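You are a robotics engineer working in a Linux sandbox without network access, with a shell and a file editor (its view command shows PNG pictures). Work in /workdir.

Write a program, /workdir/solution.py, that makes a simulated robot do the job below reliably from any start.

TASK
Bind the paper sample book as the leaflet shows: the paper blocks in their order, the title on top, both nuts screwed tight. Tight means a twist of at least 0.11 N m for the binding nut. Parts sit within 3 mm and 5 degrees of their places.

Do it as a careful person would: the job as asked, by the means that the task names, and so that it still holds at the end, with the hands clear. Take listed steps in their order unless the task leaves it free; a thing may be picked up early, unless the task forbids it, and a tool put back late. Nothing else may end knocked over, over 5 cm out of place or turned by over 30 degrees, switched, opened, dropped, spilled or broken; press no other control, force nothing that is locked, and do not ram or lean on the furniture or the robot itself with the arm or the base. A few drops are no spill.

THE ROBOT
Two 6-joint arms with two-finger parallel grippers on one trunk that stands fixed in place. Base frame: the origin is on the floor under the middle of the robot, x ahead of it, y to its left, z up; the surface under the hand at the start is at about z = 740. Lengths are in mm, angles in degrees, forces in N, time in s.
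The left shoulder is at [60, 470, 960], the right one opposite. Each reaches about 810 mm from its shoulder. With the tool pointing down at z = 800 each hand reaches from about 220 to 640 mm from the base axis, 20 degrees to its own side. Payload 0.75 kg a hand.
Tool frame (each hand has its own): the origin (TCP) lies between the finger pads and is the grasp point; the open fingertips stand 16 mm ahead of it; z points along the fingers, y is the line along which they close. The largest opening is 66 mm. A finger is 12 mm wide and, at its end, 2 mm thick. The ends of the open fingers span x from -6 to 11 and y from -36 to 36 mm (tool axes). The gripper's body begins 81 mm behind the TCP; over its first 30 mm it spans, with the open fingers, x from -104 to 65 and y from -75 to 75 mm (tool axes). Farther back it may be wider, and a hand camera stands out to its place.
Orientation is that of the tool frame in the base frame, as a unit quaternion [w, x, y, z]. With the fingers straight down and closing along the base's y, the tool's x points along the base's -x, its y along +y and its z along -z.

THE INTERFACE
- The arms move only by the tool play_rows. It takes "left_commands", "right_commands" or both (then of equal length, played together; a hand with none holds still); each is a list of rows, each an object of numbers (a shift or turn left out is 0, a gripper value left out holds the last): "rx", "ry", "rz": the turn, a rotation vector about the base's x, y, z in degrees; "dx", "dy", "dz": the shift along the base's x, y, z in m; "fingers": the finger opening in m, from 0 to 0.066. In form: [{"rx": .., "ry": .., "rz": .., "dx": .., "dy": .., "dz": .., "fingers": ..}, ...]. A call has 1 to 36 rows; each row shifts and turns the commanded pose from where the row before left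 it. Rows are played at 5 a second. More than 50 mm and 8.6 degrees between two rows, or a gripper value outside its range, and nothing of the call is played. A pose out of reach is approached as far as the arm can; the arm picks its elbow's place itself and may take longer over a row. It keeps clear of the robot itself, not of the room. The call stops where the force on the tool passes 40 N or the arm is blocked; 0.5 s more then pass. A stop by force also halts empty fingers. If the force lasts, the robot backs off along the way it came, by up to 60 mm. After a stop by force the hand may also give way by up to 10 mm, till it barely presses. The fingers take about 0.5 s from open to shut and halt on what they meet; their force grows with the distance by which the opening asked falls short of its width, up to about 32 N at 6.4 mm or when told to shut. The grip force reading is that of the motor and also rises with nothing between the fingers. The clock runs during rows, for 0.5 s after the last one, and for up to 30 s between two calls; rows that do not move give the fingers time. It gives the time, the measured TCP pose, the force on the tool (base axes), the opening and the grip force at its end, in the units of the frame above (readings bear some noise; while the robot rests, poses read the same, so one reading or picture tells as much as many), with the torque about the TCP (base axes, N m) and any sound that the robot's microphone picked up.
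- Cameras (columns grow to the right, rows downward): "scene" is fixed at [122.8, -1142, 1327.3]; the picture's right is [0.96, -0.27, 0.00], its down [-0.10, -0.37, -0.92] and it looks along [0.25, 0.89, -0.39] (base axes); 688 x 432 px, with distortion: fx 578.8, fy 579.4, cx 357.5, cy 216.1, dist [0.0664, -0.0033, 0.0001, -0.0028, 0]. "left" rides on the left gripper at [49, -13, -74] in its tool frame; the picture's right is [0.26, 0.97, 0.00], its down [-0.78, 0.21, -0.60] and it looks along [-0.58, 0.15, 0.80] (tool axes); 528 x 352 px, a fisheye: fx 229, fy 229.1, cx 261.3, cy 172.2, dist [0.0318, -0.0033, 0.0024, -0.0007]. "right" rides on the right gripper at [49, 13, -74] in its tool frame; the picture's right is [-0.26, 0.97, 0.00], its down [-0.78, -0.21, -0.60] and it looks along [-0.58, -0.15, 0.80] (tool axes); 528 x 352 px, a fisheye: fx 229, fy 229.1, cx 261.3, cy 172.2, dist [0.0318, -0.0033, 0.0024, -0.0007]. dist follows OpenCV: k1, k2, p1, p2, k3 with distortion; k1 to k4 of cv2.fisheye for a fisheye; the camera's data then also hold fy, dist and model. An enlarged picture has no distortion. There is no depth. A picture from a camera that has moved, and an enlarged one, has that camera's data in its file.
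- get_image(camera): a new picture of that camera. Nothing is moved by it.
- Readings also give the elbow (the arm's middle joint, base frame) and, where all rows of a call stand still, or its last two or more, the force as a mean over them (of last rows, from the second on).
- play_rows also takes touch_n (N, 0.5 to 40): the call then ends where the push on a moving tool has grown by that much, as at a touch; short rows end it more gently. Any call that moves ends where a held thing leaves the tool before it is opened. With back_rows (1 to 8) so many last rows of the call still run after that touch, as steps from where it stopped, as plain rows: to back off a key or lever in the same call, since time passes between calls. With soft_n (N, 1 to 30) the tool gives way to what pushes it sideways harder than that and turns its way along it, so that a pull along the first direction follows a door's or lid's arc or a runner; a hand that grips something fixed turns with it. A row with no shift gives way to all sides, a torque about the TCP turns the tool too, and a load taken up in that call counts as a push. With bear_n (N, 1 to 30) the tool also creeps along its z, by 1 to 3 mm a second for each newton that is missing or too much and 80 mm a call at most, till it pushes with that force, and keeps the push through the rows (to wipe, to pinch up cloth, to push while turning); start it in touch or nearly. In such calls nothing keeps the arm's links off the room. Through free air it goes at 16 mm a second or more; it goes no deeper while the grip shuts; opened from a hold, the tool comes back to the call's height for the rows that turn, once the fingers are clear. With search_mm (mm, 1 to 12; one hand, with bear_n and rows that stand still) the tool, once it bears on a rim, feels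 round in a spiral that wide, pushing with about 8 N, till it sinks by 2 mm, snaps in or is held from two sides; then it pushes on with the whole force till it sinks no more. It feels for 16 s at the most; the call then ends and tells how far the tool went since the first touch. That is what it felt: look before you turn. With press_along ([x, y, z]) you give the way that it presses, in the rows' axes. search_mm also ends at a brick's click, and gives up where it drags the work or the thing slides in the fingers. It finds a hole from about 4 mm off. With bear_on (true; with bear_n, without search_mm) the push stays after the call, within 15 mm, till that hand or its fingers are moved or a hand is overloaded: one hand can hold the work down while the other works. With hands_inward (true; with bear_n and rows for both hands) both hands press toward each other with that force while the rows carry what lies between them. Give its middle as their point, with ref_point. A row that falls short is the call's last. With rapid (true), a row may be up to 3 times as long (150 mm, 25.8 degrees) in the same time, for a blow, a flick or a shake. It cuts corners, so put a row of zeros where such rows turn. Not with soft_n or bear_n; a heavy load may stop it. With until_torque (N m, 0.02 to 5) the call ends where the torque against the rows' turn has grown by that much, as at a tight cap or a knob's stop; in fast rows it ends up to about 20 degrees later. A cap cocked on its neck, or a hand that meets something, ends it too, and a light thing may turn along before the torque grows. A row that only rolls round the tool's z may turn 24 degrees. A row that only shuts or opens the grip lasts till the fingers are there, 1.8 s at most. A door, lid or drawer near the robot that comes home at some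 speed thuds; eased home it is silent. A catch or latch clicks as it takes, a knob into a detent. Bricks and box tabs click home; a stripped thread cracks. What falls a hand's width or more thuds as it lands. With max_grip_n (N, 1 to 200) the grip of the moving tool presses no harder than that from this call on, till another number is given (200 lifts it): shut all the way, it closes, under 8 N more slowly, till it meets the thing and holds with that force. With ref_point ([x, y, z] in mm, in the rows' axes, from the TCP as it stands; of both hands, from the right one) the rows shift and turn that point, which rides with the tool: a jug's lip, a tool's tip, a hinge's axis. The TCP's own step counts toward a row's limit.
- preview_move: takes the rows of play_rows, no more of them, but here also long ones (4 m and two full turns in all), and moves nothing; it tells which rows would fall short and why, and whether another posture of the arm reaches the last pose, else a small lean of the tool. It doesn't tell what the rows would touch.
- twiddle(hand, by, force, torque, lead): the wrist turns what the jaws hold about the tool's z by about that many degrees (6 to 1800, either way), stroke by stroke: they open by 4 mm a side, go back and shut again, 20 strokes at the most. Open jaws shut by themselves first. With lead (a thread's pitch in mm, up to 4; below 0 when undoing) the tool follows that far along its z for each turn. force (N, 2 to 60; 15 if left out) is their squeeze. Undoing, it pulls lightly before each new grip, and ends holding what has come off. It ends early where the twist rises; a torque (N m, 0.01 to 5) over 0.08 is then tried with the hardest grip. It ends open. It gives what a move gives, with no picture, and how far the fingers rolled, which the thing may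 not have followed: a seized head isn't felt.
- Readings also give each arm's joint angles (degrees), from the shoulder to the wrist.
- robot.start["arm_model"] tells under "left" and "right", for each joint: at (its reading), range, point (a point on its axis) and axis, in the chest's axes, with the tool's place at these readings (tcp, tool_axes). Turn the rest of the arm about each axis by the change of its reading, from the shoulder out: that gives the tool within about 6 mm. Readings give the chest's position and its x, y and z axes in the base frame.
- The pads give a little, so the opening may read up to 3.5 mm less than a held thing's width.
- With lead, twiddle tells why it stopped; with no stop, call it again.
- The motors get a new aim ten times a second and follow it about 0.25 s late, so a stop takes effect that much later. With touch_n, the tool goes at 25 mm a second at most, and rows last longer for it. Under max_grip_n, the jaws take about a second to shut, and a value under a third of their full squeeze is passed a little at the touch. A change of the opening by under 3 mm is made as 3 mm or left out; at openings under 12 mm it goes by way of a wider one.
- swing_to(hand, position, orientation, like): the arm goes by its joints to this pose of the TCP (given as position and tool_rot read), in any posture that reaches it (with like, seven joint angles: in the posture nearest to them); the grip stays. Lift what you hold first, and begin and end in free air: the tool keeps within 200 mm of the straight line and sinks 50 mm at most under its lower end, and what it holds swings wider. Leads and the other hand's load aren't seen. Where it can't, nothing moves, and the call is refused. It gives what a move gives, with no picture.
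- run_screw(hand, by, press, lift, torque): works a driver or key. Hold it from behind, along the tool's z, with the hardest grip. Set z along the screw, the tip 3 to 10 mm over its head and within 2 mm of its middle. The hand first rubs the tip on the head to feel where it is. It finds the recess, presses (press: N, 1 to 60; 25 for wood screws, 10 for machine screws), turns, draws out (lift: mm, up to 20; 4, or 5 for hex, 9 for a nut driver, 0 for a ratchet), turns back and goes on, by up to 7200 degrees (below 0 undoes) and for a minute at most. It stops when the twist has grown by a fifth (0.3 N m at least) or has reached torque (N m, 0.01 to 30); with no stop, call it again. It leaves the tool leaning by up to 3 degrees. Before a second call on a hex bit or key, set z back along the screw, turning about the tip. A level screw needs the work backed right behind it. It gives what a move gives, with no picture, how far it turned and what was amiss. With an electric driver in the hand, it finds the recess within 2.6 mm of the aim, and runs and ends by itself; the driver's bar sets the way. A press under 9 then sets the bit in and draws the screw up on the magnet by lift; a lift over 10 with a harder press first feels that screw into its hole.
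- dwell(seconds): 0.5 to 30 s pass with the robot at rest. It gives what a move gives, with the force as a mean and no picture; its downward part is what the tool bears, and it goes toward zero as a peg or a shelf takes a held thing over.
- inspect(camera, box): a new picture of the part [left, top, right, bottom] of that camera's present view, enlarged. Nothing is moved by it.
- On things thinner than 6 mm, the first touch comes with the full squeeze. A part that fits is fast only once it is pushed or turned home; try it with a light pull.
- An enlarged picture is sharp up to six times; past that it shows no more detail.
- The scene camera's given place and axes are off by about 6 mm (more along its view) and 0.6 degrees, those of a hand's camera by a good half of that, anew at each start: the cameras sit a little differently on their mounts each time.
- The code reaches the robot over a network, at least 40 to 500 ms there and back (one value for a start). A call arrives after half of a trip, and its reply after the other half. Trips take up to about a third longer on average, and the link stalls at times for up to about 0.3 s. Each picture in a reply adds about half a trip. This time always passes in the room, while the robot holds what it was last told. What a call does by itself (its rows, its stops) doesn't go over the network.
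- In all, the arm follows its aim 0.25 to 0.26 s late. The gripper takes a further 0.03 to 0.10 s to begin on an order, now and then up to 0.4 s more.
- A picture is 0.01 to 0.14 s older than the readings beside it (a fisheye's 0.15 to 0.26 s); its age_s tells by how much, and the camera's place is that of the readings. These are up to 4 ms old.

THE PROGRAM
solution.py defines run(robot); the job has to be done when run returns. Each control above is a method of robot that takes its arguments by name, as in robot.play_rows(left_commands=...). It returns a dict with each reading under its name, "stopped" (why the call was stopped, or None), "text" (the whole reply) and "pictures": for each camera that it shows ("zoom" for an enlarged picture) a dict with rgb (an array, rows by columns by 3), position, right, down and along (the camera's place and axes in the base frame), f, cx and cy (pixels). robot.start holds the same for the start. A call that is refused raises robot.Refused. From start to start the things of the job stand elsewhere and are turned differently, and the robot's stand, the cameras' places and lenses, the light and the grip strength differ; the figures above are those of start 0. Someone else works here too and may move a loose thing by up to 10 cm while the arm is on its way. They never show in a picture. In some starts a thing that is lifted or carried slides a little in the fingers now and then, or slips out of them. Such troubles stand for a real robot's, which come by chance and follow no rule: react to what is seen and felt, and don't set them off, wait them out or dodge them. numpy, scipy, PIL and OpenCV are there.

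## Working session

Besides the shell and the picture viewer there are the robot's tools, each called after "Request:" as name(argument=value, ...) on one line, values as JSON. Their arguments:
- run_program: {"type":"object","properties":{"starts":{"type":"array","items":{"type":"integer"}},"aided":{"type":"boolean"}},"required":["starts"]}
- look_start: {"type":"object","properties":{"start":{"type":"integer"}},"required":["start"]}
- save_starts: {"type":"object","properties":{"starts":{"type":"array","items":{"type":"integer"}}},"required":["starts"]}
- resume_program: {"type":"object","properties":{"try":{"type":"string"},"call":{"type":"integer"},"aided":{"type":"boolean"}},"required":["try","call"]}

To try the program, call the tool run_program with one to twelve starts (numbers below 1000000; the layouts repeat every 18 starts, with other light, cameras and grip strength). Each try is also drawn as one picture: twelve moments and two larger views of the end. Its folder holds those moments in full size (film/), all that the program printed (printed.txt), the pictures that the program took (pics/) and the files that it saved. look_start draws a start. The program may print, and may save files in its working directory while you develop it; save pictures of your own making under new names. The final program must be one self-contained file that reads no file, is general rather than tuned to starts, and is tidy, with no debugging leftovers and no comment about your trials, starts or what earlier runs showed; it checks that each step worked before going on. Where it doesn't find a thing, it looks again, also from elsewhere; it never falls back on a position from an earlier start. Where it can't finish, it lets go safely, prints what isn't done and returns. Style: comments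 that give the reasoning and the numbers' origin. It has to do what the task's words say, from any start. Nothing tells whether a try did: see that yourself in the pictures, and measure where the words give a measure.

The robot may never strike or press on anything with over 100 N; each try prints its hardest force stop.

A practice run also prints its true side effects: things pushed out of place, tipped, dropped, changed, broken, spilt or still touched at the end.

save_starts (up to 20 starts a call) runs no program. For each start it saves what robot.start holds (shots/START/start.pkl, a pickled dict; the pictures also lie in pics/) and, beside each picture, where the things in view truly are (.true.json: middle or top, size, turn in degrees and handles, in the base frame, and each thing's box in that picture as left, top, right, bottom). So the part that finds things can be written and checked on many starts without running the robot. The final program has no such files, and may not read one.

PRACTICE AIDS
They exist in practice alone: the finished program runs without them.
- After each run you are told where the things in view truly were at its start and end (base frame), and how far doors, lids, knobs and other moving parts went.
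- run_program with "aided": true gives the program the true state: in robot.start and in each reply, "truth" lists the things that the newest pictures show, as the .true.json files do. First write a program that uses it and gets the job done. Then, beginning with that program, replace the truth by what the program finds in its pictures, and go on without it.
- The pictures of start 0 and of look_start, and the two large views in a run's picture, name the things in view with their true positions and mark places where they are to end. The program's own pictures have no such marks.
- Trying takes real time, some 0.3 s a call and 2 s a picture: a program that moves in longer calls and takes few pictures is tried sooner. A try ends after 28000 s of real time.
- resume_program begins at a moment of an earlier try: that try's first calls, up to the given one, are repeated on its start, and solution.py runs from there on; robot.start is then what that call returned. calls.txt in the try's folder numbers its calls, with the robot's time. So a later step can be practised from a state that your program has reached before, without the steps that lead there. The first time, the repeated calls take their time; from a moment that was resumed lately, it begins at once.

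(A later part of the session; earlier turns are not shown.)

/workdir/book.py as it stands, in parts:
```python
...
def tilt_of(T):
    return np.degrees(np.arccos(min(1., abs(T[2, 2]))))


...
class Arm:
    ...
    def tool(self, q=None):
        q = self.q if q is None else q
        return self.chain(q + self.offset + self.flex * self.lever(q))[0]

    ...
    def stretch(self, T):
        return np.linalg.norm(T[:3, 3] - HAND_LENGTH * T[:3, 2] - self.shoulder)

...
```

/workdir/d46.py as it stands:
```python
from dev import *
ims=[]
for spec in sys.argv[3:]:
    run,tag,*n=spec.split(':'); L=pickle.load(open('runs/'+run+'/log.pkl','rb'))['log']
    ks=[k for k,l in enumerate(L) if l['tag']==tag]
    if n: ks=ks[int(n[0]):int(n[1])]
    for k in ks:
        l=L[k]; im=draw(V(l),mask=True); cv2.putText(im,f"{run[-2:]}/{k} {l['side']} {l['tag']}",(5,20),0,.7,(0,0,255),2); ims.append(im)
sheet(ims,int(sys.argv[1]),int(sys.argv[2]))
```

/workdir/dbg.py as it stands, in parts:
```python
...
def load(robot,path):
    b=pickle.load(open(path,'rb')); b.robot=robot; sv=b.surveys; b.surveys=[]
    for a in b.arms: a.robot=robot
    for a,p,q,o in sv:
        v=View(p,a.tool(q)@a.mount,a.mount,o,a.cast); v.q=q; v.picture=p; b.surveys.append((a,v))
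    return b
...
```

Request:
run_program(starts=[63,64,65,66,67,68,69,70,71,72,73,74])

```text
start 63: the program ran to its end; ended at 1381 s after 878 calls; force stops 0; side effects: none; picture: runs/054_start63/film.png
truly, at the start (base frame, mm): back cover middle [487.0, 67.0, 768.0], turned 46.0 degrees; blue paper block middle [449.0, -211.0, 760.0], turned -91.0 degrees; green paper block middle [365.0, 365.0, 760.0], turned -91.0 degrees; yellow paper block middle [555.0, 365.0, 760.0], turned -93.0 degrees; pink paper block middle [354.0, -211.0, 760.0], turned -91.0 degrees; white paper block middle [460.0, 365.0, 760.0], turned -90.0 degrees; front cover middle [544.0, -210.0, 757.0], turned -93.0 degrees; binding nut middle [293.0, 288.0, 749.0], turned 155.0 degrees; binding nut middle [329.0, -102.0, 753.0], turned 162.0 degrees; cover board middle [439.0, -201.0, 748.0], turned -90.0 degrees; paper board middle [450.0, 355.0, 748.0], turned -90.0 degrees; sample book leaflet middle [759.0, 41.0, 873.0], turned -102.0 degrees
truly, at the end (base frame, mm): back cover middle [352.0, 5.0, 768.0], turned -91.0 degrees; blue paper block middle [352.0, 6.0, 747.0], turned -91.0 degrees; green paper block middle [352.0, 6.0, 755.0], turned -91.0 degrees; yellow paper block middle [352.0, 6.0, 763.0], turned -91.0 degrees; pink paper block middle [352.0, 6.0, 771.0], turned -91.0 degrees; white paper block middle [352.0, 6.0, 779.0], turned -91.0 degrees; front cover middle [353.0, 5.0, 784.0], turned -91.0 degrees; binding nut middle [371.0, 45.0, 791.0], turned 131.0 degrees; binding nut middle [370.0, -35.0, 791.0], turned 133.0 degrees; paper board middle [451.0, 355.0, 748.0], turned -90.0 degrees; cover board middle [439.0, -201.0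, 748.0], turned -90.0 degrees
OK

start 64: the program ran to its end; ended at 1571 s after 979 calls; force stops 0; side effects: none; picture: runs/054_start64/film.png
truly, at the start (base frame, mm): back cover middle [500.0, 70.0, 768.0], turned -154.0 degrees; blue paper block middle [486.0, -303.0, 760.0], turned -94.0 degrees; green paper block middle [397.0, 321.0, 760.0], turned -95.0 degrees; yellow paper block middle [586.0, 305.0, 760.0], turned -98.0 degrees; pink paper block middle [391.0, -298.0, 760.0], turned -94.0 degrees; white paper block middle [491.0, 313.0, 760.0], turned -95.0 degrees; front cover middle [581.0, -308.0, 757.0], turned -96.0 degrees; binding nut middle [416.0, 177.0, 749.0], turned 106.0 degrees; binding nut middle [502.0, -162.0, 749.0], turned -54.0 degrees; cover board middle [476.0, -293.0, 748.0], turned -93.0 degrees; paper board middle [481.0, 304.0, 748.0], turned -95.0 degrees
truly, at the end (base frame, mm): back cover middle [378.0, 0.0, 768.0], turned -93.0 degrees; blue paper block middle [378.0, 1.0, 747.0], turned -93.0 degrees; green paper block middle [378.0, 0.0, 755.0], turned -93.0 degrees; yellow paper block middle [378.0, 0.0, 763.0], turned -93.0 degrees; pink paper block middle [378.0, 0.0, 771.0], turned -93.0 degrees; white paper block middle [378.0, 1.0, 779.0], turned -92.0 degrees; front cover middle [378.0, 1.0, 784.0], turned -92.0 degrees; binding nut middle [398.0, 39.0, 791.0], turned -35.0 degrees; binding nut middle [394.0, -41.0, 791.0], turned -95.0 degrees; paper board middle [481.0, 304.0, 748.0], turned -95.0 degrees; cover board middle [476.0, -294.0, 748.0], turned -93.0 degrees
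OK

start 65: the program ran to its end; ended at 1632 s after 1170 calls; force stops 0; side effects: none; picture: runs/054_start65/film.png
truly, at the start (base frame, mm): back cover middle [544.0, 171.0, 768.0], turned 121.0 degrees; blue paper block middle [547.0, -208.0, 760.0], turned -86.0 degrees; green paper block middle [432.0, 447.0, 760.0], turned -91.0 degrees; yellow paper block middle [622.0, 446.0, 760.0], turned -94.0 degrees; pink paper block middle [453.0, -217.0, 760.0], turned -86.0 degrees; white paper block middle [527.0, 446.0, 760.0], turned -90.0 degrees; front cover middle [642.0, -199.0, 757.0], turned -88.0 degrees; binding nut middle [638.0, 325.0, 753.0], turned -2.0 degrees; binding nut middle [544.0, -91.0, 753.0], turned 151.0 degrees; paper board middle [517.0, 436.0, 748.0], turned -90.0 degrees; cover board middle [536.0, -199.0, 748.0], turned -85.0 degrees
truly, at the end (base frame, mm): back cover middle [436.0, 4.0, 768.0], turned -92.0 degrees; blue paper block middle [435.0, 4.0, 747.0], turned -92.0 degrees; green paper block middle [435.0, 4.0, 755.0], turned -92.0 degrees; yellow paper block middle [435.0, 4.0, 763.0], turned -92.0 degrees; pink paper block middle [436.0, 4.0, 771.0], turned -92.0 degrees; white paper block middle [436.0, 4.0, 779.0], turned -92.0 degrees; front cover middle [436.0, 4.0, 784.0], turned -92.0 degrees; binding nut middle [455.0, 44.0, 791.0], turned 119.0 degrees; binding nut middle [452.0, -36.0, 791.0], turned 97.0 degrees; paper board middle [516.0, 437.0, 748.0], turned -90.0 degrees; cover board middle [535.0, -196.0, 748.0], turned -85.0 degrees
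OK

start 66: the program ran to its end; ended at 1141 s after 812 calls; force stops 0; side effects: none; picture: runs/054_start66/film.png
truly, at the start (base frame, mm): back cover middle [423.0, 13.0, 768.0], turned -50.0 degrees; blue paper block middle [394.0, -319.0, 760.0], turned -95.0 degrees; green paper block middle [310.0, 309.0, 760.0], turned -91.0 degrees; yellow paper block middle [500.0, 309.0, 760.0], turned -93.0 degrees; pink paper block middle [299.0, -313.0, 760.0], turned -95.0 degrees; white paper block middle [405.0, 309.0, 760.0], turned -90.0 degrees; front cover middle [489.0, -326.0, 757.0], turned -97.0 degrees; binding nut middle [332.0, 406.0, 753.0], turned 110.0 degrees; binding nut middle [491.0, -196.0, 753.0], turned 131.0 degrees; cover board middle [385.0, -309.0, 748.0], turned -94.0 degrees; paper board middle [394.0, 299.0, 748.0], turned -90.0 degrees
truly, at the end (base frame, mm): back cover middle [312.0, -2.0, 768.0], turned -91.0 degrees; blue paper block middle [311.0, -1.0, 747.0], turned -91.0 degrees; green paper block middle [311.0, -1.0, 755.0], turned -91.0 degrees; yellow paper block middle [311.0, -1.0, 763.0], turned -91.0 degrees; pink paper block middle [311.0, -1.0, 771.0], turned -91.0 degrees; white paper block middle [312.0, -1.0, 779.0], turned -91.0 degrees; front cover middle [312.0, -1.0, 784.0], turned -91.0 degrees; binding nut middle [330.0, 38.0, 791.0], turned -122.0 degrees; binding nut middle [328.0, -42.0, 791.0], turned 117.0 degrees; paper board middle [394.0, 299.0, 748.0], turned -90.0 degrees; cover board middle [385.0, -309.0, 748.0], turned -94.0 degrees
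OK

start 67: the program ran to its end; ended at 1585 s after 1088 calls; force stops 0; side effects: none; picture: runs/054_start67/film.png
truly, at the start (base frame, mm): back cover middle [489.0, 122.0, 768.0], turned 100.0 degrees; blue paper block middle [456.0, -171.0, 760.0], turned -90.0 degrees; green paper block middle [359.0, 436.0, 760.0], turned -92.0 degrees; yellow paper block middle [549.0, 431.0, 760.0], turned -95.0 degrees; pink paper block middle [361.0, -173.0, 760.0], turned -90.0 degrees; white paper block middle [454.0, 434.0, 760.0], turned -92.0 degrees; front cover middle [551.0, -169.0, 757.0], turned -92.0 degrees; binding nut middle [535.0, 270.0, 745.0], turned -55.0 degrees; binding nut middle [302.0, -223.0, 753.0], turned 16.0 degrees; cover board middle [445.0, -161.0, 748.0], turned -89.0 degrees; paper board middle [444.0, 424.0, 748.0], turned -92.0 degrees; sample book leaflet middle [741.0, 166.0, 873.0], turned -99.0 degrees
truly, at the end (base frame, mm): back cover middle [340.0, 45.0, 768.0], turned -89.0 degrees; blue paper block middle [339.0, 45.0, 747.0], turned -88.0 degrees; green paper block middle [339.0, 45.0, 755.0], turned -89.0 degrees; yellow paper block middle [339.0, 45.0, 763.0], turned -88.0 degrees; pink paper block middle [340.0, 45.0, 771.0], turned -88.0 degrees; white paper block middle [340.0, 45.0, 779.0], turned -88.0 degrees; front cover middle [340.0, 45.0, 784.0], turned -88.0 degrees; binding nut middle [357.0, 86.0, 791.0], turned -166.0 degrees; binding nut middle [359.0, 6.0, 791.0], turned -37.0 degrees; paper board middle [444.0, 424.0, 748.0], turned -92.0 degrees; cover board middle [445.0, -161.0, 748.0], turned -89.0 degrees
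OK

start 68: the program ran to its end; ended at 1311 s after 932 calls; force stops 0; side effects: none; picture: runs/054_start68/film.png
truly, at the start (base frame, mm): back cover middle [492.0, 26.0, 768.0], turned 167.0 degrees; blue paper block middle [446.0, -222.0, 760.0], turned -89.0 degrees; green paper block middle [353.0, 363.0, 760.0], turned -88.0 degrees; yellow paper block middle [543.0, 371.0, 760.0], turned -91.0 degrees; pink paper block middle [351.0, -226.0, 760.0], turned -89.0 degrees; white paper block middle [448.0, 367.0, 760.0], turned -88.0 degrees; front cover middle [541.0, -219.0, 757.0], turned -91.0 degrees; binding nut middle [364.0, 267.0, 753.0], turned 15.0 degrees; binding nut middle [374.0, -316.0, 753.0], turned 171.0 degrees; cover board middle [435.0, -213.0, 748.0], turned -88.0 degrees; paper board middle [438.0, 356.0, 748.0], turned -88.0 degrees; sample book leaflet middle [720.0, 112.0, 873.0], turned -93.0 degrees
truly, at the end (base frame, mm): back cover middle [345.0, 0.0, 768.0], turned -89.0 degrees; blue paper block middle [345.0, 0.0, 747.0], turned -88.0 degrees; green paper block middle [345.0, 0.0, 755.0], turned -88.0 degrees; yellow paper block middle [345.0, 0.0, 763.0], turned -88.0 degrees; pink paper block middle [345.0, 0.0, 771.0], turned -88.0 degrees; white paper block middle [345.0, 0.0, 779.0], turned -88.0 degrees; front cover middle [345.0, 0.0, 784.0], turned -88.0 degrees; binding nut middle [362.0, 40.0, 791.0], turned -75.0 degrees; binding nut middle [364.0, -40.0, 791.0], turned 169.0 degrees; paper board middle [438.0, 356.0, 748.0], turned -88.0 degrees; cover board middle [435.0, -213.0, 748.0], turned -88.0 degrees
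OK

start 69: the program ran to its end; ended at 1446 s after 1042 calls; force stops 0; side effects: none; picture: runs/054_start69/film.png
truly, at the start (base frame, mm): back cover middle [568.0, 21.0, 768.0], turned 85.0 degrees; blue paper block middle [501.0, -242.0, 760.0], turned -92.0 degrees; green paper block middle [380.0, 333.0, 760.0], turned -89.0 degrees; yellow paper block middle [570.0, 339.0, 760.0], turned -91.0 degrees; pink paper block middle [406.0, -240.0, 760.0], turned -92.0 degrees; white paper block middle [475.0, 336.0, 760.0], turned -88.0 degrees; front cover middle [596.0, -244.0, 757.0], turned -94.0 degrees; binding nut middle [467.0, 238.0, 753.0], turned -166.0 degrees; binding nut middle [632.0, -147.0, 753.0], turned -57.0 degrees; paper board middle [465.0, 326.0, 748.0], turned -88.0 degrees; cover board middle [491.0, -232.0, 748.0], turned -91.0 degrees
truly, at the end (base frame, mm): back cover middle [378.0, 2.0, 768.0], turned -91.0 degrees; blue paper block middle [377.0, 3.0, 747.0], turned -91.0 degrees; green paper block middle [377.0, 3.0, 755.0], turned -91.0 degrees; yellow paper block middle [378.0, 3.0, 763.0], turned -91.0 degrees; pink paper block middle [378.0, 3.0, 771.0], turned -91.0 degrees; white paper block middle [378.0, 3.0, 779.0], turned -91.0 degrees; front cover middle [378.0, 2.0, 784.0], turned -91.0 degrees; binding nut middle [397.0, 42.0, 791.0], turned -53.0 degrees; binding nut middle [395.0, -38.0, 791.0], turned 32.0 degrees; paper board middle [465.0, 326.0, 748.0], turned -88.0 degrees; cover board middle [491.0, -232.0, 748.0], turned -91.0 degrees
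OK

start 70: the program ran to its end; ended at 1566 s after 971 calls; force stops 0; side effects: none; picture: runs/054_start70/film.png
truly, at the start (base frame, mm): back cover middle [531.0, 120.0, 768.0], turned -124.0 degrees; blue paper block middle [497.0, -251.0, 760.0], turned -95.0 degrees; green paper block middle [406.0, 387.0, 760.0], turned -93.0 degrees; yellow paper block middle [596.0, 379.0, 760.0], turned -96.0 degrees; pink paper block middle [402.0, -244.0, 760.0], turned -95.0 degrees; white paper block middle [501.0, 383.0, 760.0], turned -93.0 degrees; front cover middle [592.0, -259.0, 757.0], turned -97.0 degrees; binding nut middle [581.0, 470.0, 753.0], turned 82.0 degrees; binding nut middle [459.0, -151.0, 753.0], turned 139.0 degrees; paper board middle [490.0, 373.0, 748.0], turned -92.0 degrees; cover board middle [488.0, -241.0, 748.0], turned -94.0 degrees
truly, at the end (base frame, mm): back cover middle [384.0, -3.0, 768.0], turned -92.0 degrees; blue paper block middle [383.0, -2.0, 747.0], turned -92.0 degrees; green paper block middle [383.0, -2.0, 755.0], turned -92.0 degrees; yellow paper block middle [383.0, -2.0, 763.0], turned -92.0 degrees; pink paper block middle [384.0, -2.0, 771.0], turned -92.0 degrees; white paper block middle [384.0, -3.0, 779.0], turned -92.0 degrees; front cover middle [384.0, -2.0, 784.0], turned -92.0 degrees; binding nut middle [403.0, 37.0, 791.0], turned -101.0 degrees; binding nut middle [400.0, -43.0, 791.0], turned 145.0 degrees; paper board middle [490.0, 373.0, 748.0], turned -92.0 degrees; cover board middle [488.0, -241.0, 748.0], turned -94.0 degrees
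OK

start 71: the program ran to its end; ended at 305 s after 158 calls; force stops 0; side effects: none; picture: runs/054_start71/film.png
truly, at the start (base frame, mm): back cover middle [485.0, 138.0, 768.0], turned 123.0 degrees; blue paper block middle [498.0, -187.0, 760.0], turned -93.0 degrees; green paper block middle [409.0, 401.0, 760.0], turned -91.0 degrees; yellow paper block middle [599.0, 400.0, 760.0], turned -94.0 degrees; pink paper block middle [403.0, -183.0, 760.0], turned -94.0 degrees; white paper block middle [504.0, 401.0, 760.0], turned -90.0 degrees; front cover middle [593.0, -191.0, 757.0], turned -96.0 degrees; binding nut middle [338.0, 411.0, 750.0], turned -170.0 degrees; binding nut middle [565.0, -92.0, 753.0], turned 25.0 degrees; paper board middle [493.0, 391.0, 748.0], turned -90.0 degrees
truly, at the end (base frame, mm): back cover middle [373.0, 33.0, 768.0], turned -92.0 degrees; blue paper block middle [422.0, -24.0, 751.0], turned -95.0 degrees; green paper block middle [409.0, 401.0, 760.0], turned -91.0 degrees; yellow paper block middle [599.0, 400.0, 760.0], turned -94.0 degrees; pink paper block middle [403.0, -183.0, 760.0], turned -94.0 degrees; white paper block middle [504.0, 401.0, 760.0], turned -90.0 degrees; front cover middle [593.0, -191.0, 757.0], turned -96.0 degrees; binding nut middle [338.0, 411.0, 750.0], turned -170.0 degrees; binding nut middle [565.0, -92.0, 753.0], turned 25.0 degrees; paper board middle [493.0, 391.0, 748.0], turned -90.0 degrees; cover board middle [489.0, -177.0, 748.0], turned -93.0 degrees
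FAIL threading the blue block: Trouble('the right arm cannot reach [466.  25. 751.]')

start 72: the program ran to its end; ended at 1452 s after 826 calls; force stops 0; side effects: none; picture: runs/054_start72/film.png
truly, at the start (base frame, mm): back cover middle [468.0, 54.0, 768.0], turned -54.0 degrees; blue paper block middle [399.0, -279.0, 760.0], turned -91.0 degrees; green paper block middle [313.0, 316.0, 760.0], turned -91.0 degrees; yellow paper block middle [503.0, 313.0, 760.0], turned -94.0 degrees; pink paper block middle [304.0, -280.0, 760.0], turned -91.0 degrees; white paper block middle [408.0, 315.0, 760.0], turned -91.0 degrees; front cover middle [494.0, -278.0, 757.0], turned -93.0 degrees; binding nut middle [466.0, 183.0, 753.0], turned 15.0 degrees; binding nut middle [505.0, -172.0, 753.0], turned 172.0 degrees; cover board middle [389.0, -269.0, 748.0], turned -90.0 degrees; paper board middle [398.0, 305.0, 748.0], turned -91.0 degrees; sample book leaflet middle [705.0, 33.0, 873.0], turned -79.0 degrees
truly, at the end (base frame, mm): back cover middle [320.0, -3.0, 768.0], turned -92.0 degrees; blue paper block middle [320.0, -3.0, 747.0], turned -92.0 degrees; green paper block middle [320.0, -3.0, 755.0], turned -92.0 degrees; yellow paper block middle [320.0, -3.0, 763.0], turned -92.0 degrees; pink paper block middle [320.0, -3.0, 771.0], turned -92.0 degrees; white paper block middle [320.0, -3.0, 779.0], turned -92.0 degrees; front cover middle [320.0, -2.0, 784.0], turned -91.0 degrees; binding nut middle [340.0, 37.0, 791.0], turned -104.0 degrees; binding nut middle [337.0, -43.0, 791.0], turned 118.0 degrees; paper board middle [398.0, 305.0, 748.0], turned -91.0 degrees; cover board middle [389.0, -269.0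, 748.0], turned -90.0 degrees
OK

start 73: the program ran to its end; ended at 1439 s after 966 calls; force stops 0; side effects: none; picture: runs/054_start73/film.png
truly, at the start (base frame, mm): back cover middle [487.0, 40.0, 768.0], turned -125.0 degrees; blue paper block middle [482.0, -239.0, 760.0], turned -90.0 degrees; green paper block middle [401.0, 361.0, 760.0], turned -92.0 degrees; yellow paper block middle [591.0, 355.0, 760.0], turned -95.0 degrees; pink paper block middle [387.0, -240.0, 760.0], turned -90.0 degrees; white paper block middle [496.0, 358.0, 760.0], turned -92.0 degrees; front cover middle [577.0, -238.0, 757.0], turned -92.0 degrees; binding nut middle [463.0, 214.0, 750.0], turned 179.0 degrees; binding nut middle [594.0, -119.0, 753.0], turned 71.0 degrees; cover board middle [472.0, -229.0, 748.0], turned -89.0 degrees; paper board middle [485.0, 348.0, 748.0], turned -92.0 degrees
truly, at the end (base frame, mm): back cover middle [382.0, -4.0, 768.0], turned -93.0 degrees; blue paper block middle [382.0, -3.0, 747.0], turned -93.0 degrees; green paper block middle [382.0, -3.0, 755.0], turned -93.0 degrees; yellow paper block middle [382.0, -3.0, 763.0], turned -93.0 degrees; pink paper block middle [382.0, -3.0, 771.0], turned -93.0 degrees; white paper block middle [382.0, -3.0, 779.0], turned -93.0 degrees; front cover middle [382.0, -3.0, 784.0], turned -92.0 degrees; binding nut middle [402.0, 36.0, 791.0], turned 157.0 degrees; binding nut middle [398.0, -44.0, 791.0], turned 147.0 degrees; paper board middle [485.0, 348.0, 748.0], turned -92.0 degrees; cover board middle [472.0, -230.0, 748.0], turned -89.0 degrees
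OK

start 74: the program ran to its end; ended at 1442 s after 997 calls; force stops 0; side effects: none; picture: runs/054_start74/film.png
truly, at the start (base frame, mm): back cover middle [536.0, 10.0, 768.0], turned 166.0 degrees; blue paper block middle [489.0, -280.0, 760.0], turned -95.0 degrees; green paper block middle [398.0, 357.0, 760.0], turned -98.0 degrees; yellow paper block middle [586.0, 332.0, 760.0], turned -101.0 degrees; pink paper block middle [395.0, -274.0, 760.0], turned -95.0 degrees; white paper block middle [492.0, 344.0, 760.0], turned -98.0 degrees; front cover middle [584.0, -287.0, 757.0], turned -97.0 degrees; binding nut middle [363.0, 219.0, 750.0], turned 0.0 degrees; binding nut middle [563.0, -153.0, 753.0], turned -33.0 degrees; cover board middle [480.0, -270.0, 748.0], turned -94.0 degrees; paper board middle [481.0, 336.0, 748.0], turned -97.0 degrees
truly, at the end (base frame, mm): back cover middle [379.0, 0.0, 768.0], turned -91.0 degrees; blue paper block middle [378.0, -1.0, 747.0], turned -91.0 degrees; green paper block middle [378.0, -1.0, 755.0], turned -91.0 degrees; yellow paper block middle [378.0, -1.0, 763.0], turned -91.0 degrees; pink paper block middle [379.0, 0.0, 771.0], turned -90.0 degrees; white paper block middle [379.0, 0.0, 779.0], turned -90.0 degrees; front cover middle [379.0, 0.0, 784.0], turned -90.0 degrees; binding nut middle [397.0, 39.0, 791.0], turned 18.0 degrees; binding nut middle [396.0, -41.0, 791.0], turned -53.0 degrees; paper board middle [480.0, 335.0, 748.0], turned -98.0 degrees; cover board middle [480.0, -270.0, 748.0], turned -94.0 degrees
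OK
```

```bash
cd /workdir; cat runs/054_start71/out.txt | cut -c1-300;  OMP_NUM_THREADS=1 timeout 200 python d46.py 4 420 054_start71:blue
```

```text
== laying the back cover ready call 0 pic 0 real 0 cpu 0
   (weak sight of yellow block in pic 16: 0.87)
  reconcile [ 1.67 -0.89] [ 0.05 -0.17  0.6   0.67 -0.36]
== threading the blue block call 84 pic 35 real 210 cpu 11
  pick lower 8/2.3 8/0.9 7/0.7 7/0.6 4/0.9 1/1.0 1/0.7 0/0.5 -4/3.3 -7/1.1 -10/1.2 push 0.7
  pick miss [ 0.39  0.28  0.44  0.73 -0.28 -0.18] grip [ 0.  -0.  -0.5] tilt 0 19
  viewpoint [-28. -20.]
   [stopped 107 play_rows: stopped in row 10 (right hand): the held thing left the tool; the commanded pose is now the measured one]
  pick lower 6/3.8 7/0.3 7/0.4 4/0.3 4/0.5 2/0.6 -1/1.8 -4/2.8 -6/0.6 -9/1.0 push 2.8
  pick miss [-0.31  1.22  0.98  0.33  0.28 -0.17] grip [ 0.  -0.  -0.5] tilt 3 17
  viewpoint [-32. -20.]
  held change [ 0.39 -0.03  0.26  0.04 -0.11 -0.34] share 1.00
  no tips
  viewpoint [-24. -18.]
  held change [-0.03 -0.02 -0.02  0.01 -0.02 -0.  ] share 1.00
  no tips
  viewpoint [-16. -16.]
  held change [ 0.01 -0.    0.   -0.02  0.01  0.  ] share 1.00
  no tips
  viewpoint [-36. -24.]
  held change [ 0.    0.02 -0.02 -0.04  0.01  0.01] share 1.00
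  no tips
Traceback (most recent call last):
  File "solution.py", line 9, in run
    TAG[0]='nut%d'%(k-7) if k>6 else name.split()[2]; print('==',name,calls(),'pic',len(LOG),'real %.0f cpu %.0f'%(time.time()-t0,time.process_time())); step(); save(b,'s%d'%k)
                                                                                                                                                         ~~~~^^
  File "/workdir/book.py", line 1332, in add_layer
    self.put_aside(arm)
    ~~~~~~~~~~~~~~^^^^^
  File "/workdir/book.py", line 1208, in put_aside
    self.set_down(arm, T @ arm.held)
    ~~~~~~~~~~~~~^^^^^^^^^^^^^^^^^^^
  File "/workdir/book.py", line 1119, in set_down
    arm.move(shift(z=-beyond) @ place @ inv(arm.held), 5)
    ~~~~~~~~^^^^^^^^^^^^^^^^^^^^^^^^^^^^^^^^^^^^^^^^^^^^^
  File "/workdir/book.py", line 496, in move
    raise Trouble(f'the {self.side} arm cannot reach {goal[:3, 3].round()}')
book.Trouble: the right arm cannot reach [466.  25. 751.]
V2 unaided
END FAIL threading the blue block: Trouble('the right arm cannot reach [466.  25. 751.]') call 158 real 354
```

View /workdir/view/a.png

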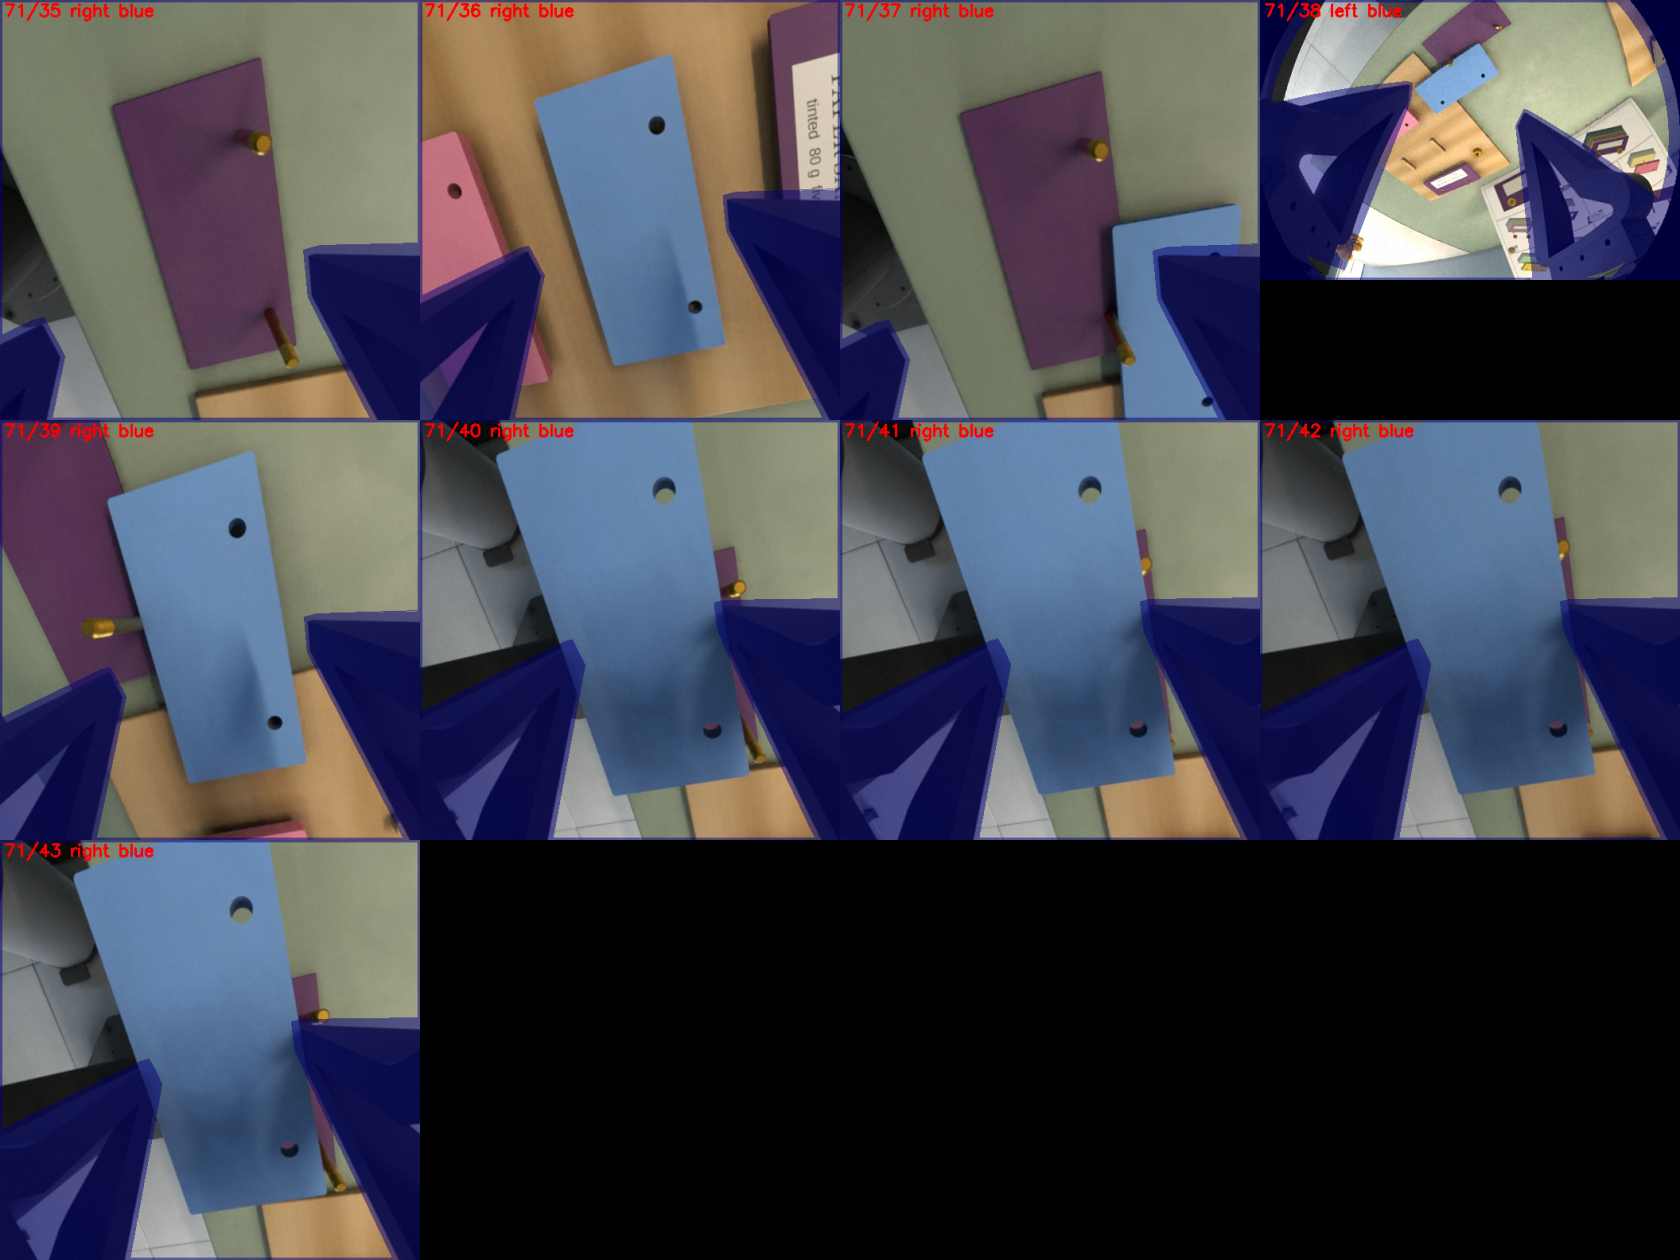

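```bash
cd /workdir && cat > d67.py <<'E'
from dev import *
D=pickle.load(open('runs/054_start71/log.pkl','rb')); b=pickle.load(open('runs/054_start71/s0.pkl','rb')); a=b.arms[1]
print(a.limits.T)
for p in D['play'][-9:]:
    if p['side']=='right': T=a.tool(p['q']); print(p['t'],p['q'],T[:3,3],tilt_of(T),a.stretch(T))
E
OMP_NUM_THREADS=1 timeout 300 python d67.py; for n in 63 64 65 66 67 68 69 70 72 73 74; do echo "== $n: $(grep -c 'pick miss' runs/054_start$n/out.txt) picks, $(grep -c 'no tips' runs/054_start$n/out.txt) notips, $(grep -c 'left the tool' runs/054_start$n/out.txt) slips, $(grep -c 'no sight' runs/054_start$n/out.txt) nosight; $(grep -h 'proofs\|last' runs/054_start$n/out.txt | tr -s ' ' | tr '\n' ' ')"; sed -n '/front cover call/,/first nut/p' runs/054_start$n/out.txt | grep -A1 "pick lower" | cut -c1-220; done
```

```text
[[-175. -104.    2. -175. -105. -175.]
 [ 175.   70.  178.  175.  126.  175.]]
287.4 [ 47.72  39.97  71.22  10.51  54.43 135.59] [421.54 -33.32 852.25] 16.944404406200515 525.8729951724943
288.9 [ 48.1   46.08  73.42  11.79  46.22 133.59] [419.54 -30.76 786.27] 16.91384946414215 519.9519622674461
290.5 [ 48.12  47.6   73.77  12.15  44.54 133.04] [418.66 -31.56 770.73] 16.783362076011887 518.9689935778714
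292.2 [ 48.05  48.91  73.6   12.67  43.48 132.27] [418.95 -31.31 759.76] 16.88101460219187 519.4401088212492
293.5 [ 48.04  49.    73.53  12.49  42.99 132.7 ] [420.73 -30.63 759.5 ] 17.12169624165688 519.6195152974492
295.2 [ 48.    44.83  72.46  11.31  48.59 134.49] [421.06 -30.58 801.89] 16.74315102551523 522.5460668940019
296.8 [ 48.03  40.6   70.34   9.8   54.41 136.72] [422.91 -30.31 850.7 ] 16.779202126566148 528.1647665780099
303.5 [ 18.45 -21.8  132.41  -1.34  66.44  16.13] [ 280.81 -398.75  955.69] 1.508536904800124 299.5219912824954
== 63: 6 picks, 0 notips, 0 slips, 0 nosight;  proofs 9  proofs 9  last [39.52 17.49 49.55]  last [-40.45 17.73 50.62] 
  pick lower 8/2.3 7/0.8 7/0.6 7/0.8 3/1.3 2/0.5 2/0.4 -0/0.8 -3/1.5 -6/2.3 -9/2.5 push -3.3
  pick miss [ 1.46  0.97  0.88  0.57 -0.79  0.16] grip [ 0.   0.  -3.5] tilt 1 5
== 64: 7 picks, 0 notips, 1 slips, 0 nosight;  proofs 7  proofs 9  last [40.3 17.5 49.76]  last [-39.66 18.32 51.09] 
  pick lower 7/3.8 7/0.6 7/0.6 7/0.5 6/0.5 3/0.7 2/0.8 -3/1.8 -5/0.5 -7/0.9 push 1.3
  pick miss [ 0.88  0.35 -0.22  0.44 -0.09  0.01] grip [ 0.   0.  -3.5] tilt 0 10
== 65: 8 picks, 0 notips, 1 slips, 1 nosight;  proofs 7  proofs 9  last [39.76 17.36 49.6 ]  last [-39.92 18.36 51.2 ] 
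  pick lower 3/2.9 4/0.6 4/0.2 3/0.7 2/0.6 -1/0.9 -1/1.2 -7/2.6 -8/1.5 push -5.7
  pick miss [-0.79 -0.49  0.15 -0.2   0.83 -0.04] grip [45.   -0.   -2.17] tilt 0 26
== 66: 6 picks, 0 notips, 0 slips, 0 nosight;  proofs 9  proofs 7  last [40.38 17.42 50.26]  last [-38.9 17.91 52.11] 
  pick lower 9/2.2 8/1.5 7/0.1 5/0.2 2/0.4 2/0.9 -2/1.1 -6/2.7 -7/0.5 push -0.9
  pick miss [-0.51  0.09 -0.44 -0.06 -0.51  0.08] grip [ 0.   0.  -3.5] tilt 0 0
== 67: 6 picks, 0 notips, 0 slips, 1 nosight;  proofs 9  proofs 7  last [40.05 17.48 51.93]  last [-39.98 18.12 51.17] 
  pick lower 8/2.7 8/0.5 8/0.7 4/0.0 3/0.7 2/0.7 -1/0.2 -4/1.9 -8/0.8 push -1.2
  pick miss [-0.8  -0.75  0.08 -0.29  0.07  0.07] grip [ 0.   0.  -3.5] tilt 0 15
== 68: 6 picks, 0 notips, 0 slips, 2 nosight;  proofs 7  proofs 9  last [40.37 18.01 49.69]  last [-39.42 18.37 51.2 ] 
  pick lower 7/3.1 7/1.0 7/0.3 7/0.5 5/0.4 3/0.3 -1/0.4 -1/0.3 -5/1.8 -6/1.2 -8/1.6 push 0.0
  pick miss [ 1.92  0.42  0.53  0.29 -0.49 -0.04] grip [ 0.   0.  -3.5] tilt 1 1
== 69: 6 picks, 0 notips, 0 slips, 2 nosight;  proofs 7  proofs 7  last [40.01 17.02 53.11]  last [-40.14 17.31 51.19] 
  pick lower 7/2.2 6/0.3 6/0.1 5/0.2 6/0.4 3/0.3 0/0.2 -1/0.6 -6/1.6 -8/1.2 push -1.9
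  pick miss [ 0.4   0.27 -1.36  0.39 -0.37 -0.12] grip [ 0.   0.  -3.5] tilt 0 5
== 70: 6 picks, 0 notips, 0 slips, 0 nosight;  proofs 9  proofs 9  last [40.41 17.39 50.63]  last [-40.05 17.77 50.04] 
  pick lower 9/3.1 8/0.8 8/0.4 6/0.5 5/0.4 0/1.2 -0/0.3 -5/1.6 -6/1.2 -7/0.3 push 1.0
  pick miss [-0.44 -0.36 -0.73  0.13  0.18  0.  ] grip [ 0.   0.  -3.5] tilt 0 10
== 72: 6 picks, 0 notips, 0 slips, 0 nosight;  proofs 9  proofs 9  last [40.3 17.35 50.31]  last [-39.47 18.36 51.37] 
  pick lower 9/2.5 8/0.4 7/0.8 6/1.1 6/0.3 2/0.6 1/0.4 -2/1.6 -4/2.3 -8/2.2 push -0.6
  pick miss [-0.12  0.18 -1.46  0.42 -0.72  0.09] grip [ 0.   0.  -3.5] tilt 0 1
== 73: 6 picks, 0 notips, 1 slips, 0 nosight;  proofs 9  proofs 7  last [40.06 17.39 49.87]  last [-39.82 17.95 51.03] 
  pick lower 6/3.1 6/1.1 6/1.5 6/1.3 4/0.2 4/0.3 3/0.4 2/0.4 -1/0.4 -5/1.6 -6/1.0 -7/0.4 push 0.3
  pick miss [-0.4  -0.1  -0.94  0.55  0.18  0.02] grip [ 0.   0.  -3.5] tilt 0 10
== 74: 6 picks, 0 notips, 0 slips, 1 nosight;  proofs 8  proofs 9  last [40.6 17.1 53.29]  last [-39.5 18.35 51.26] 
  pick lower 8/2.0 8/1.0 8/0.7 8/1.0 3/1.1 3/0.5 2/0.7 2/0.5 -3/1.2 -7/0.3 push -3.7
  pick miss [-1.01 -0.34 -0.38  0.13  0.27  0.06] grip [ 0.   0.  -3.5] tilt 0 5
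```

```bash
cd /workdir && ls && wc -l src/*.py && cat build.py && cat solution.py
```

```text
__pycache__
an1.py
an10.py
an11.py
an12.py
an13.py
an14.py
an2.py
an3.py
an4.py
an5.py
an6.py
an7.py
an8.py
an9.py
book.py
build.py
col.py
colblobs.pkl
colrows.pkl
d1.py
d10.py
d11.py
d12.py
d13.py
d14.py
d15.py
d16.py
d17.py
d18.py
d19.py
d2.py
d20.py
d21.py
d22.py
d23.py
d24.py
d25.py
d26.py
d27.py
d28.py
d29.py
d3.py
d30.py
d31.py
d32.py
d33.py
d34.py
d35.py
d36.py
d37.py
d38.py
d39.py
d4.py
d40.py
d41.py
d42.py
d43.py
d44.py
d45.py
d46.py
d47.py
d48.py
d49.py
d5.py
d50.py
d51.py
d52.py
d53.py
d54.py
d55.py
d56.py
d57.py
d58.py
d6.py
d60.py
d61.py
d62.py
d63.py
d64.py
d65.py
d66.py
d67.py
d7.py
d8.py
d9.py
dbg.py
dev.py
drv_catch.py
drv_drop.py
drv_full.py
drv_layers.py
ed.py
kin.py
mont.py
mounts.pkl
nl.sh
obs.pkl
pics
plot.py
runs
shots
solution.py
src
src_ctx3
src_ctx5
src_ctx6
src_ctx7
src_ctx8
start0
t.py
view
vis.py
   80 src/a_geom.py
  186 src/b_view.py
  318 src/c_arm.py
  238 src/d_parts.py
  179 src/e_bench.py
  349 src/f_bind.py
  296 src/g_nuts.py
   61 src/h_run.py
 1707 total
import glob,sys
src=''.join(open(f).read() for f in sorted(glob.glob('/workdir/src/[a-z]_*.py')))
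open('/workdir/book.py','w').write(src)
import sys,traceback,io,time; sys.path.insert(0,'/workdir')
from dbg import *
RETIGHT=False
def run(robot):
  out=sys.stdout; sys.stdout=open('out.txt','w',buffering=1); t0=time.time(); robot=Count(robot); end='OK'
  b=Job(robot)
  try:
    for k,(name,step) in enumerate(b.steps()):
        TAG[0]='nut%d'%(k-7) if k>6 else name.split()[2]; print('==',name,calls(),'pic',len(LOG),'real %.0f cpu %.0f'%(time.time()-t0,time.process_time())); step(); save(b,'s%d'%k)
        if k==7: first=b.arms[0] if b.book.nuts[1] else b.arms[1]
    if b.undone: end='DOUBT %s'%b.undone
    if RETIGHT:
        TAG[0]='re'; nut=Nut(); b.check_book(first); b.book.nuts[post_of(first)]=None
        print('re',first.side,b.nut_on_book(first,nut)); b.book.nuts[post_of(first)]=51; b.tighten(first,nut)
  except Exception as e: traceback.print_exc(file=sys.stdout); end='FAIL %s: %r'%(name,e)
  try:
    b.clear_hands(); print('V2',verdict(robot))
  except Exception as e: traceback.print_exc(file=sys.stdout)
  print('END',end,calls(),'real %.0f'%(time.time()-t0)); dump(); sys.stdout=out; print(end)
```

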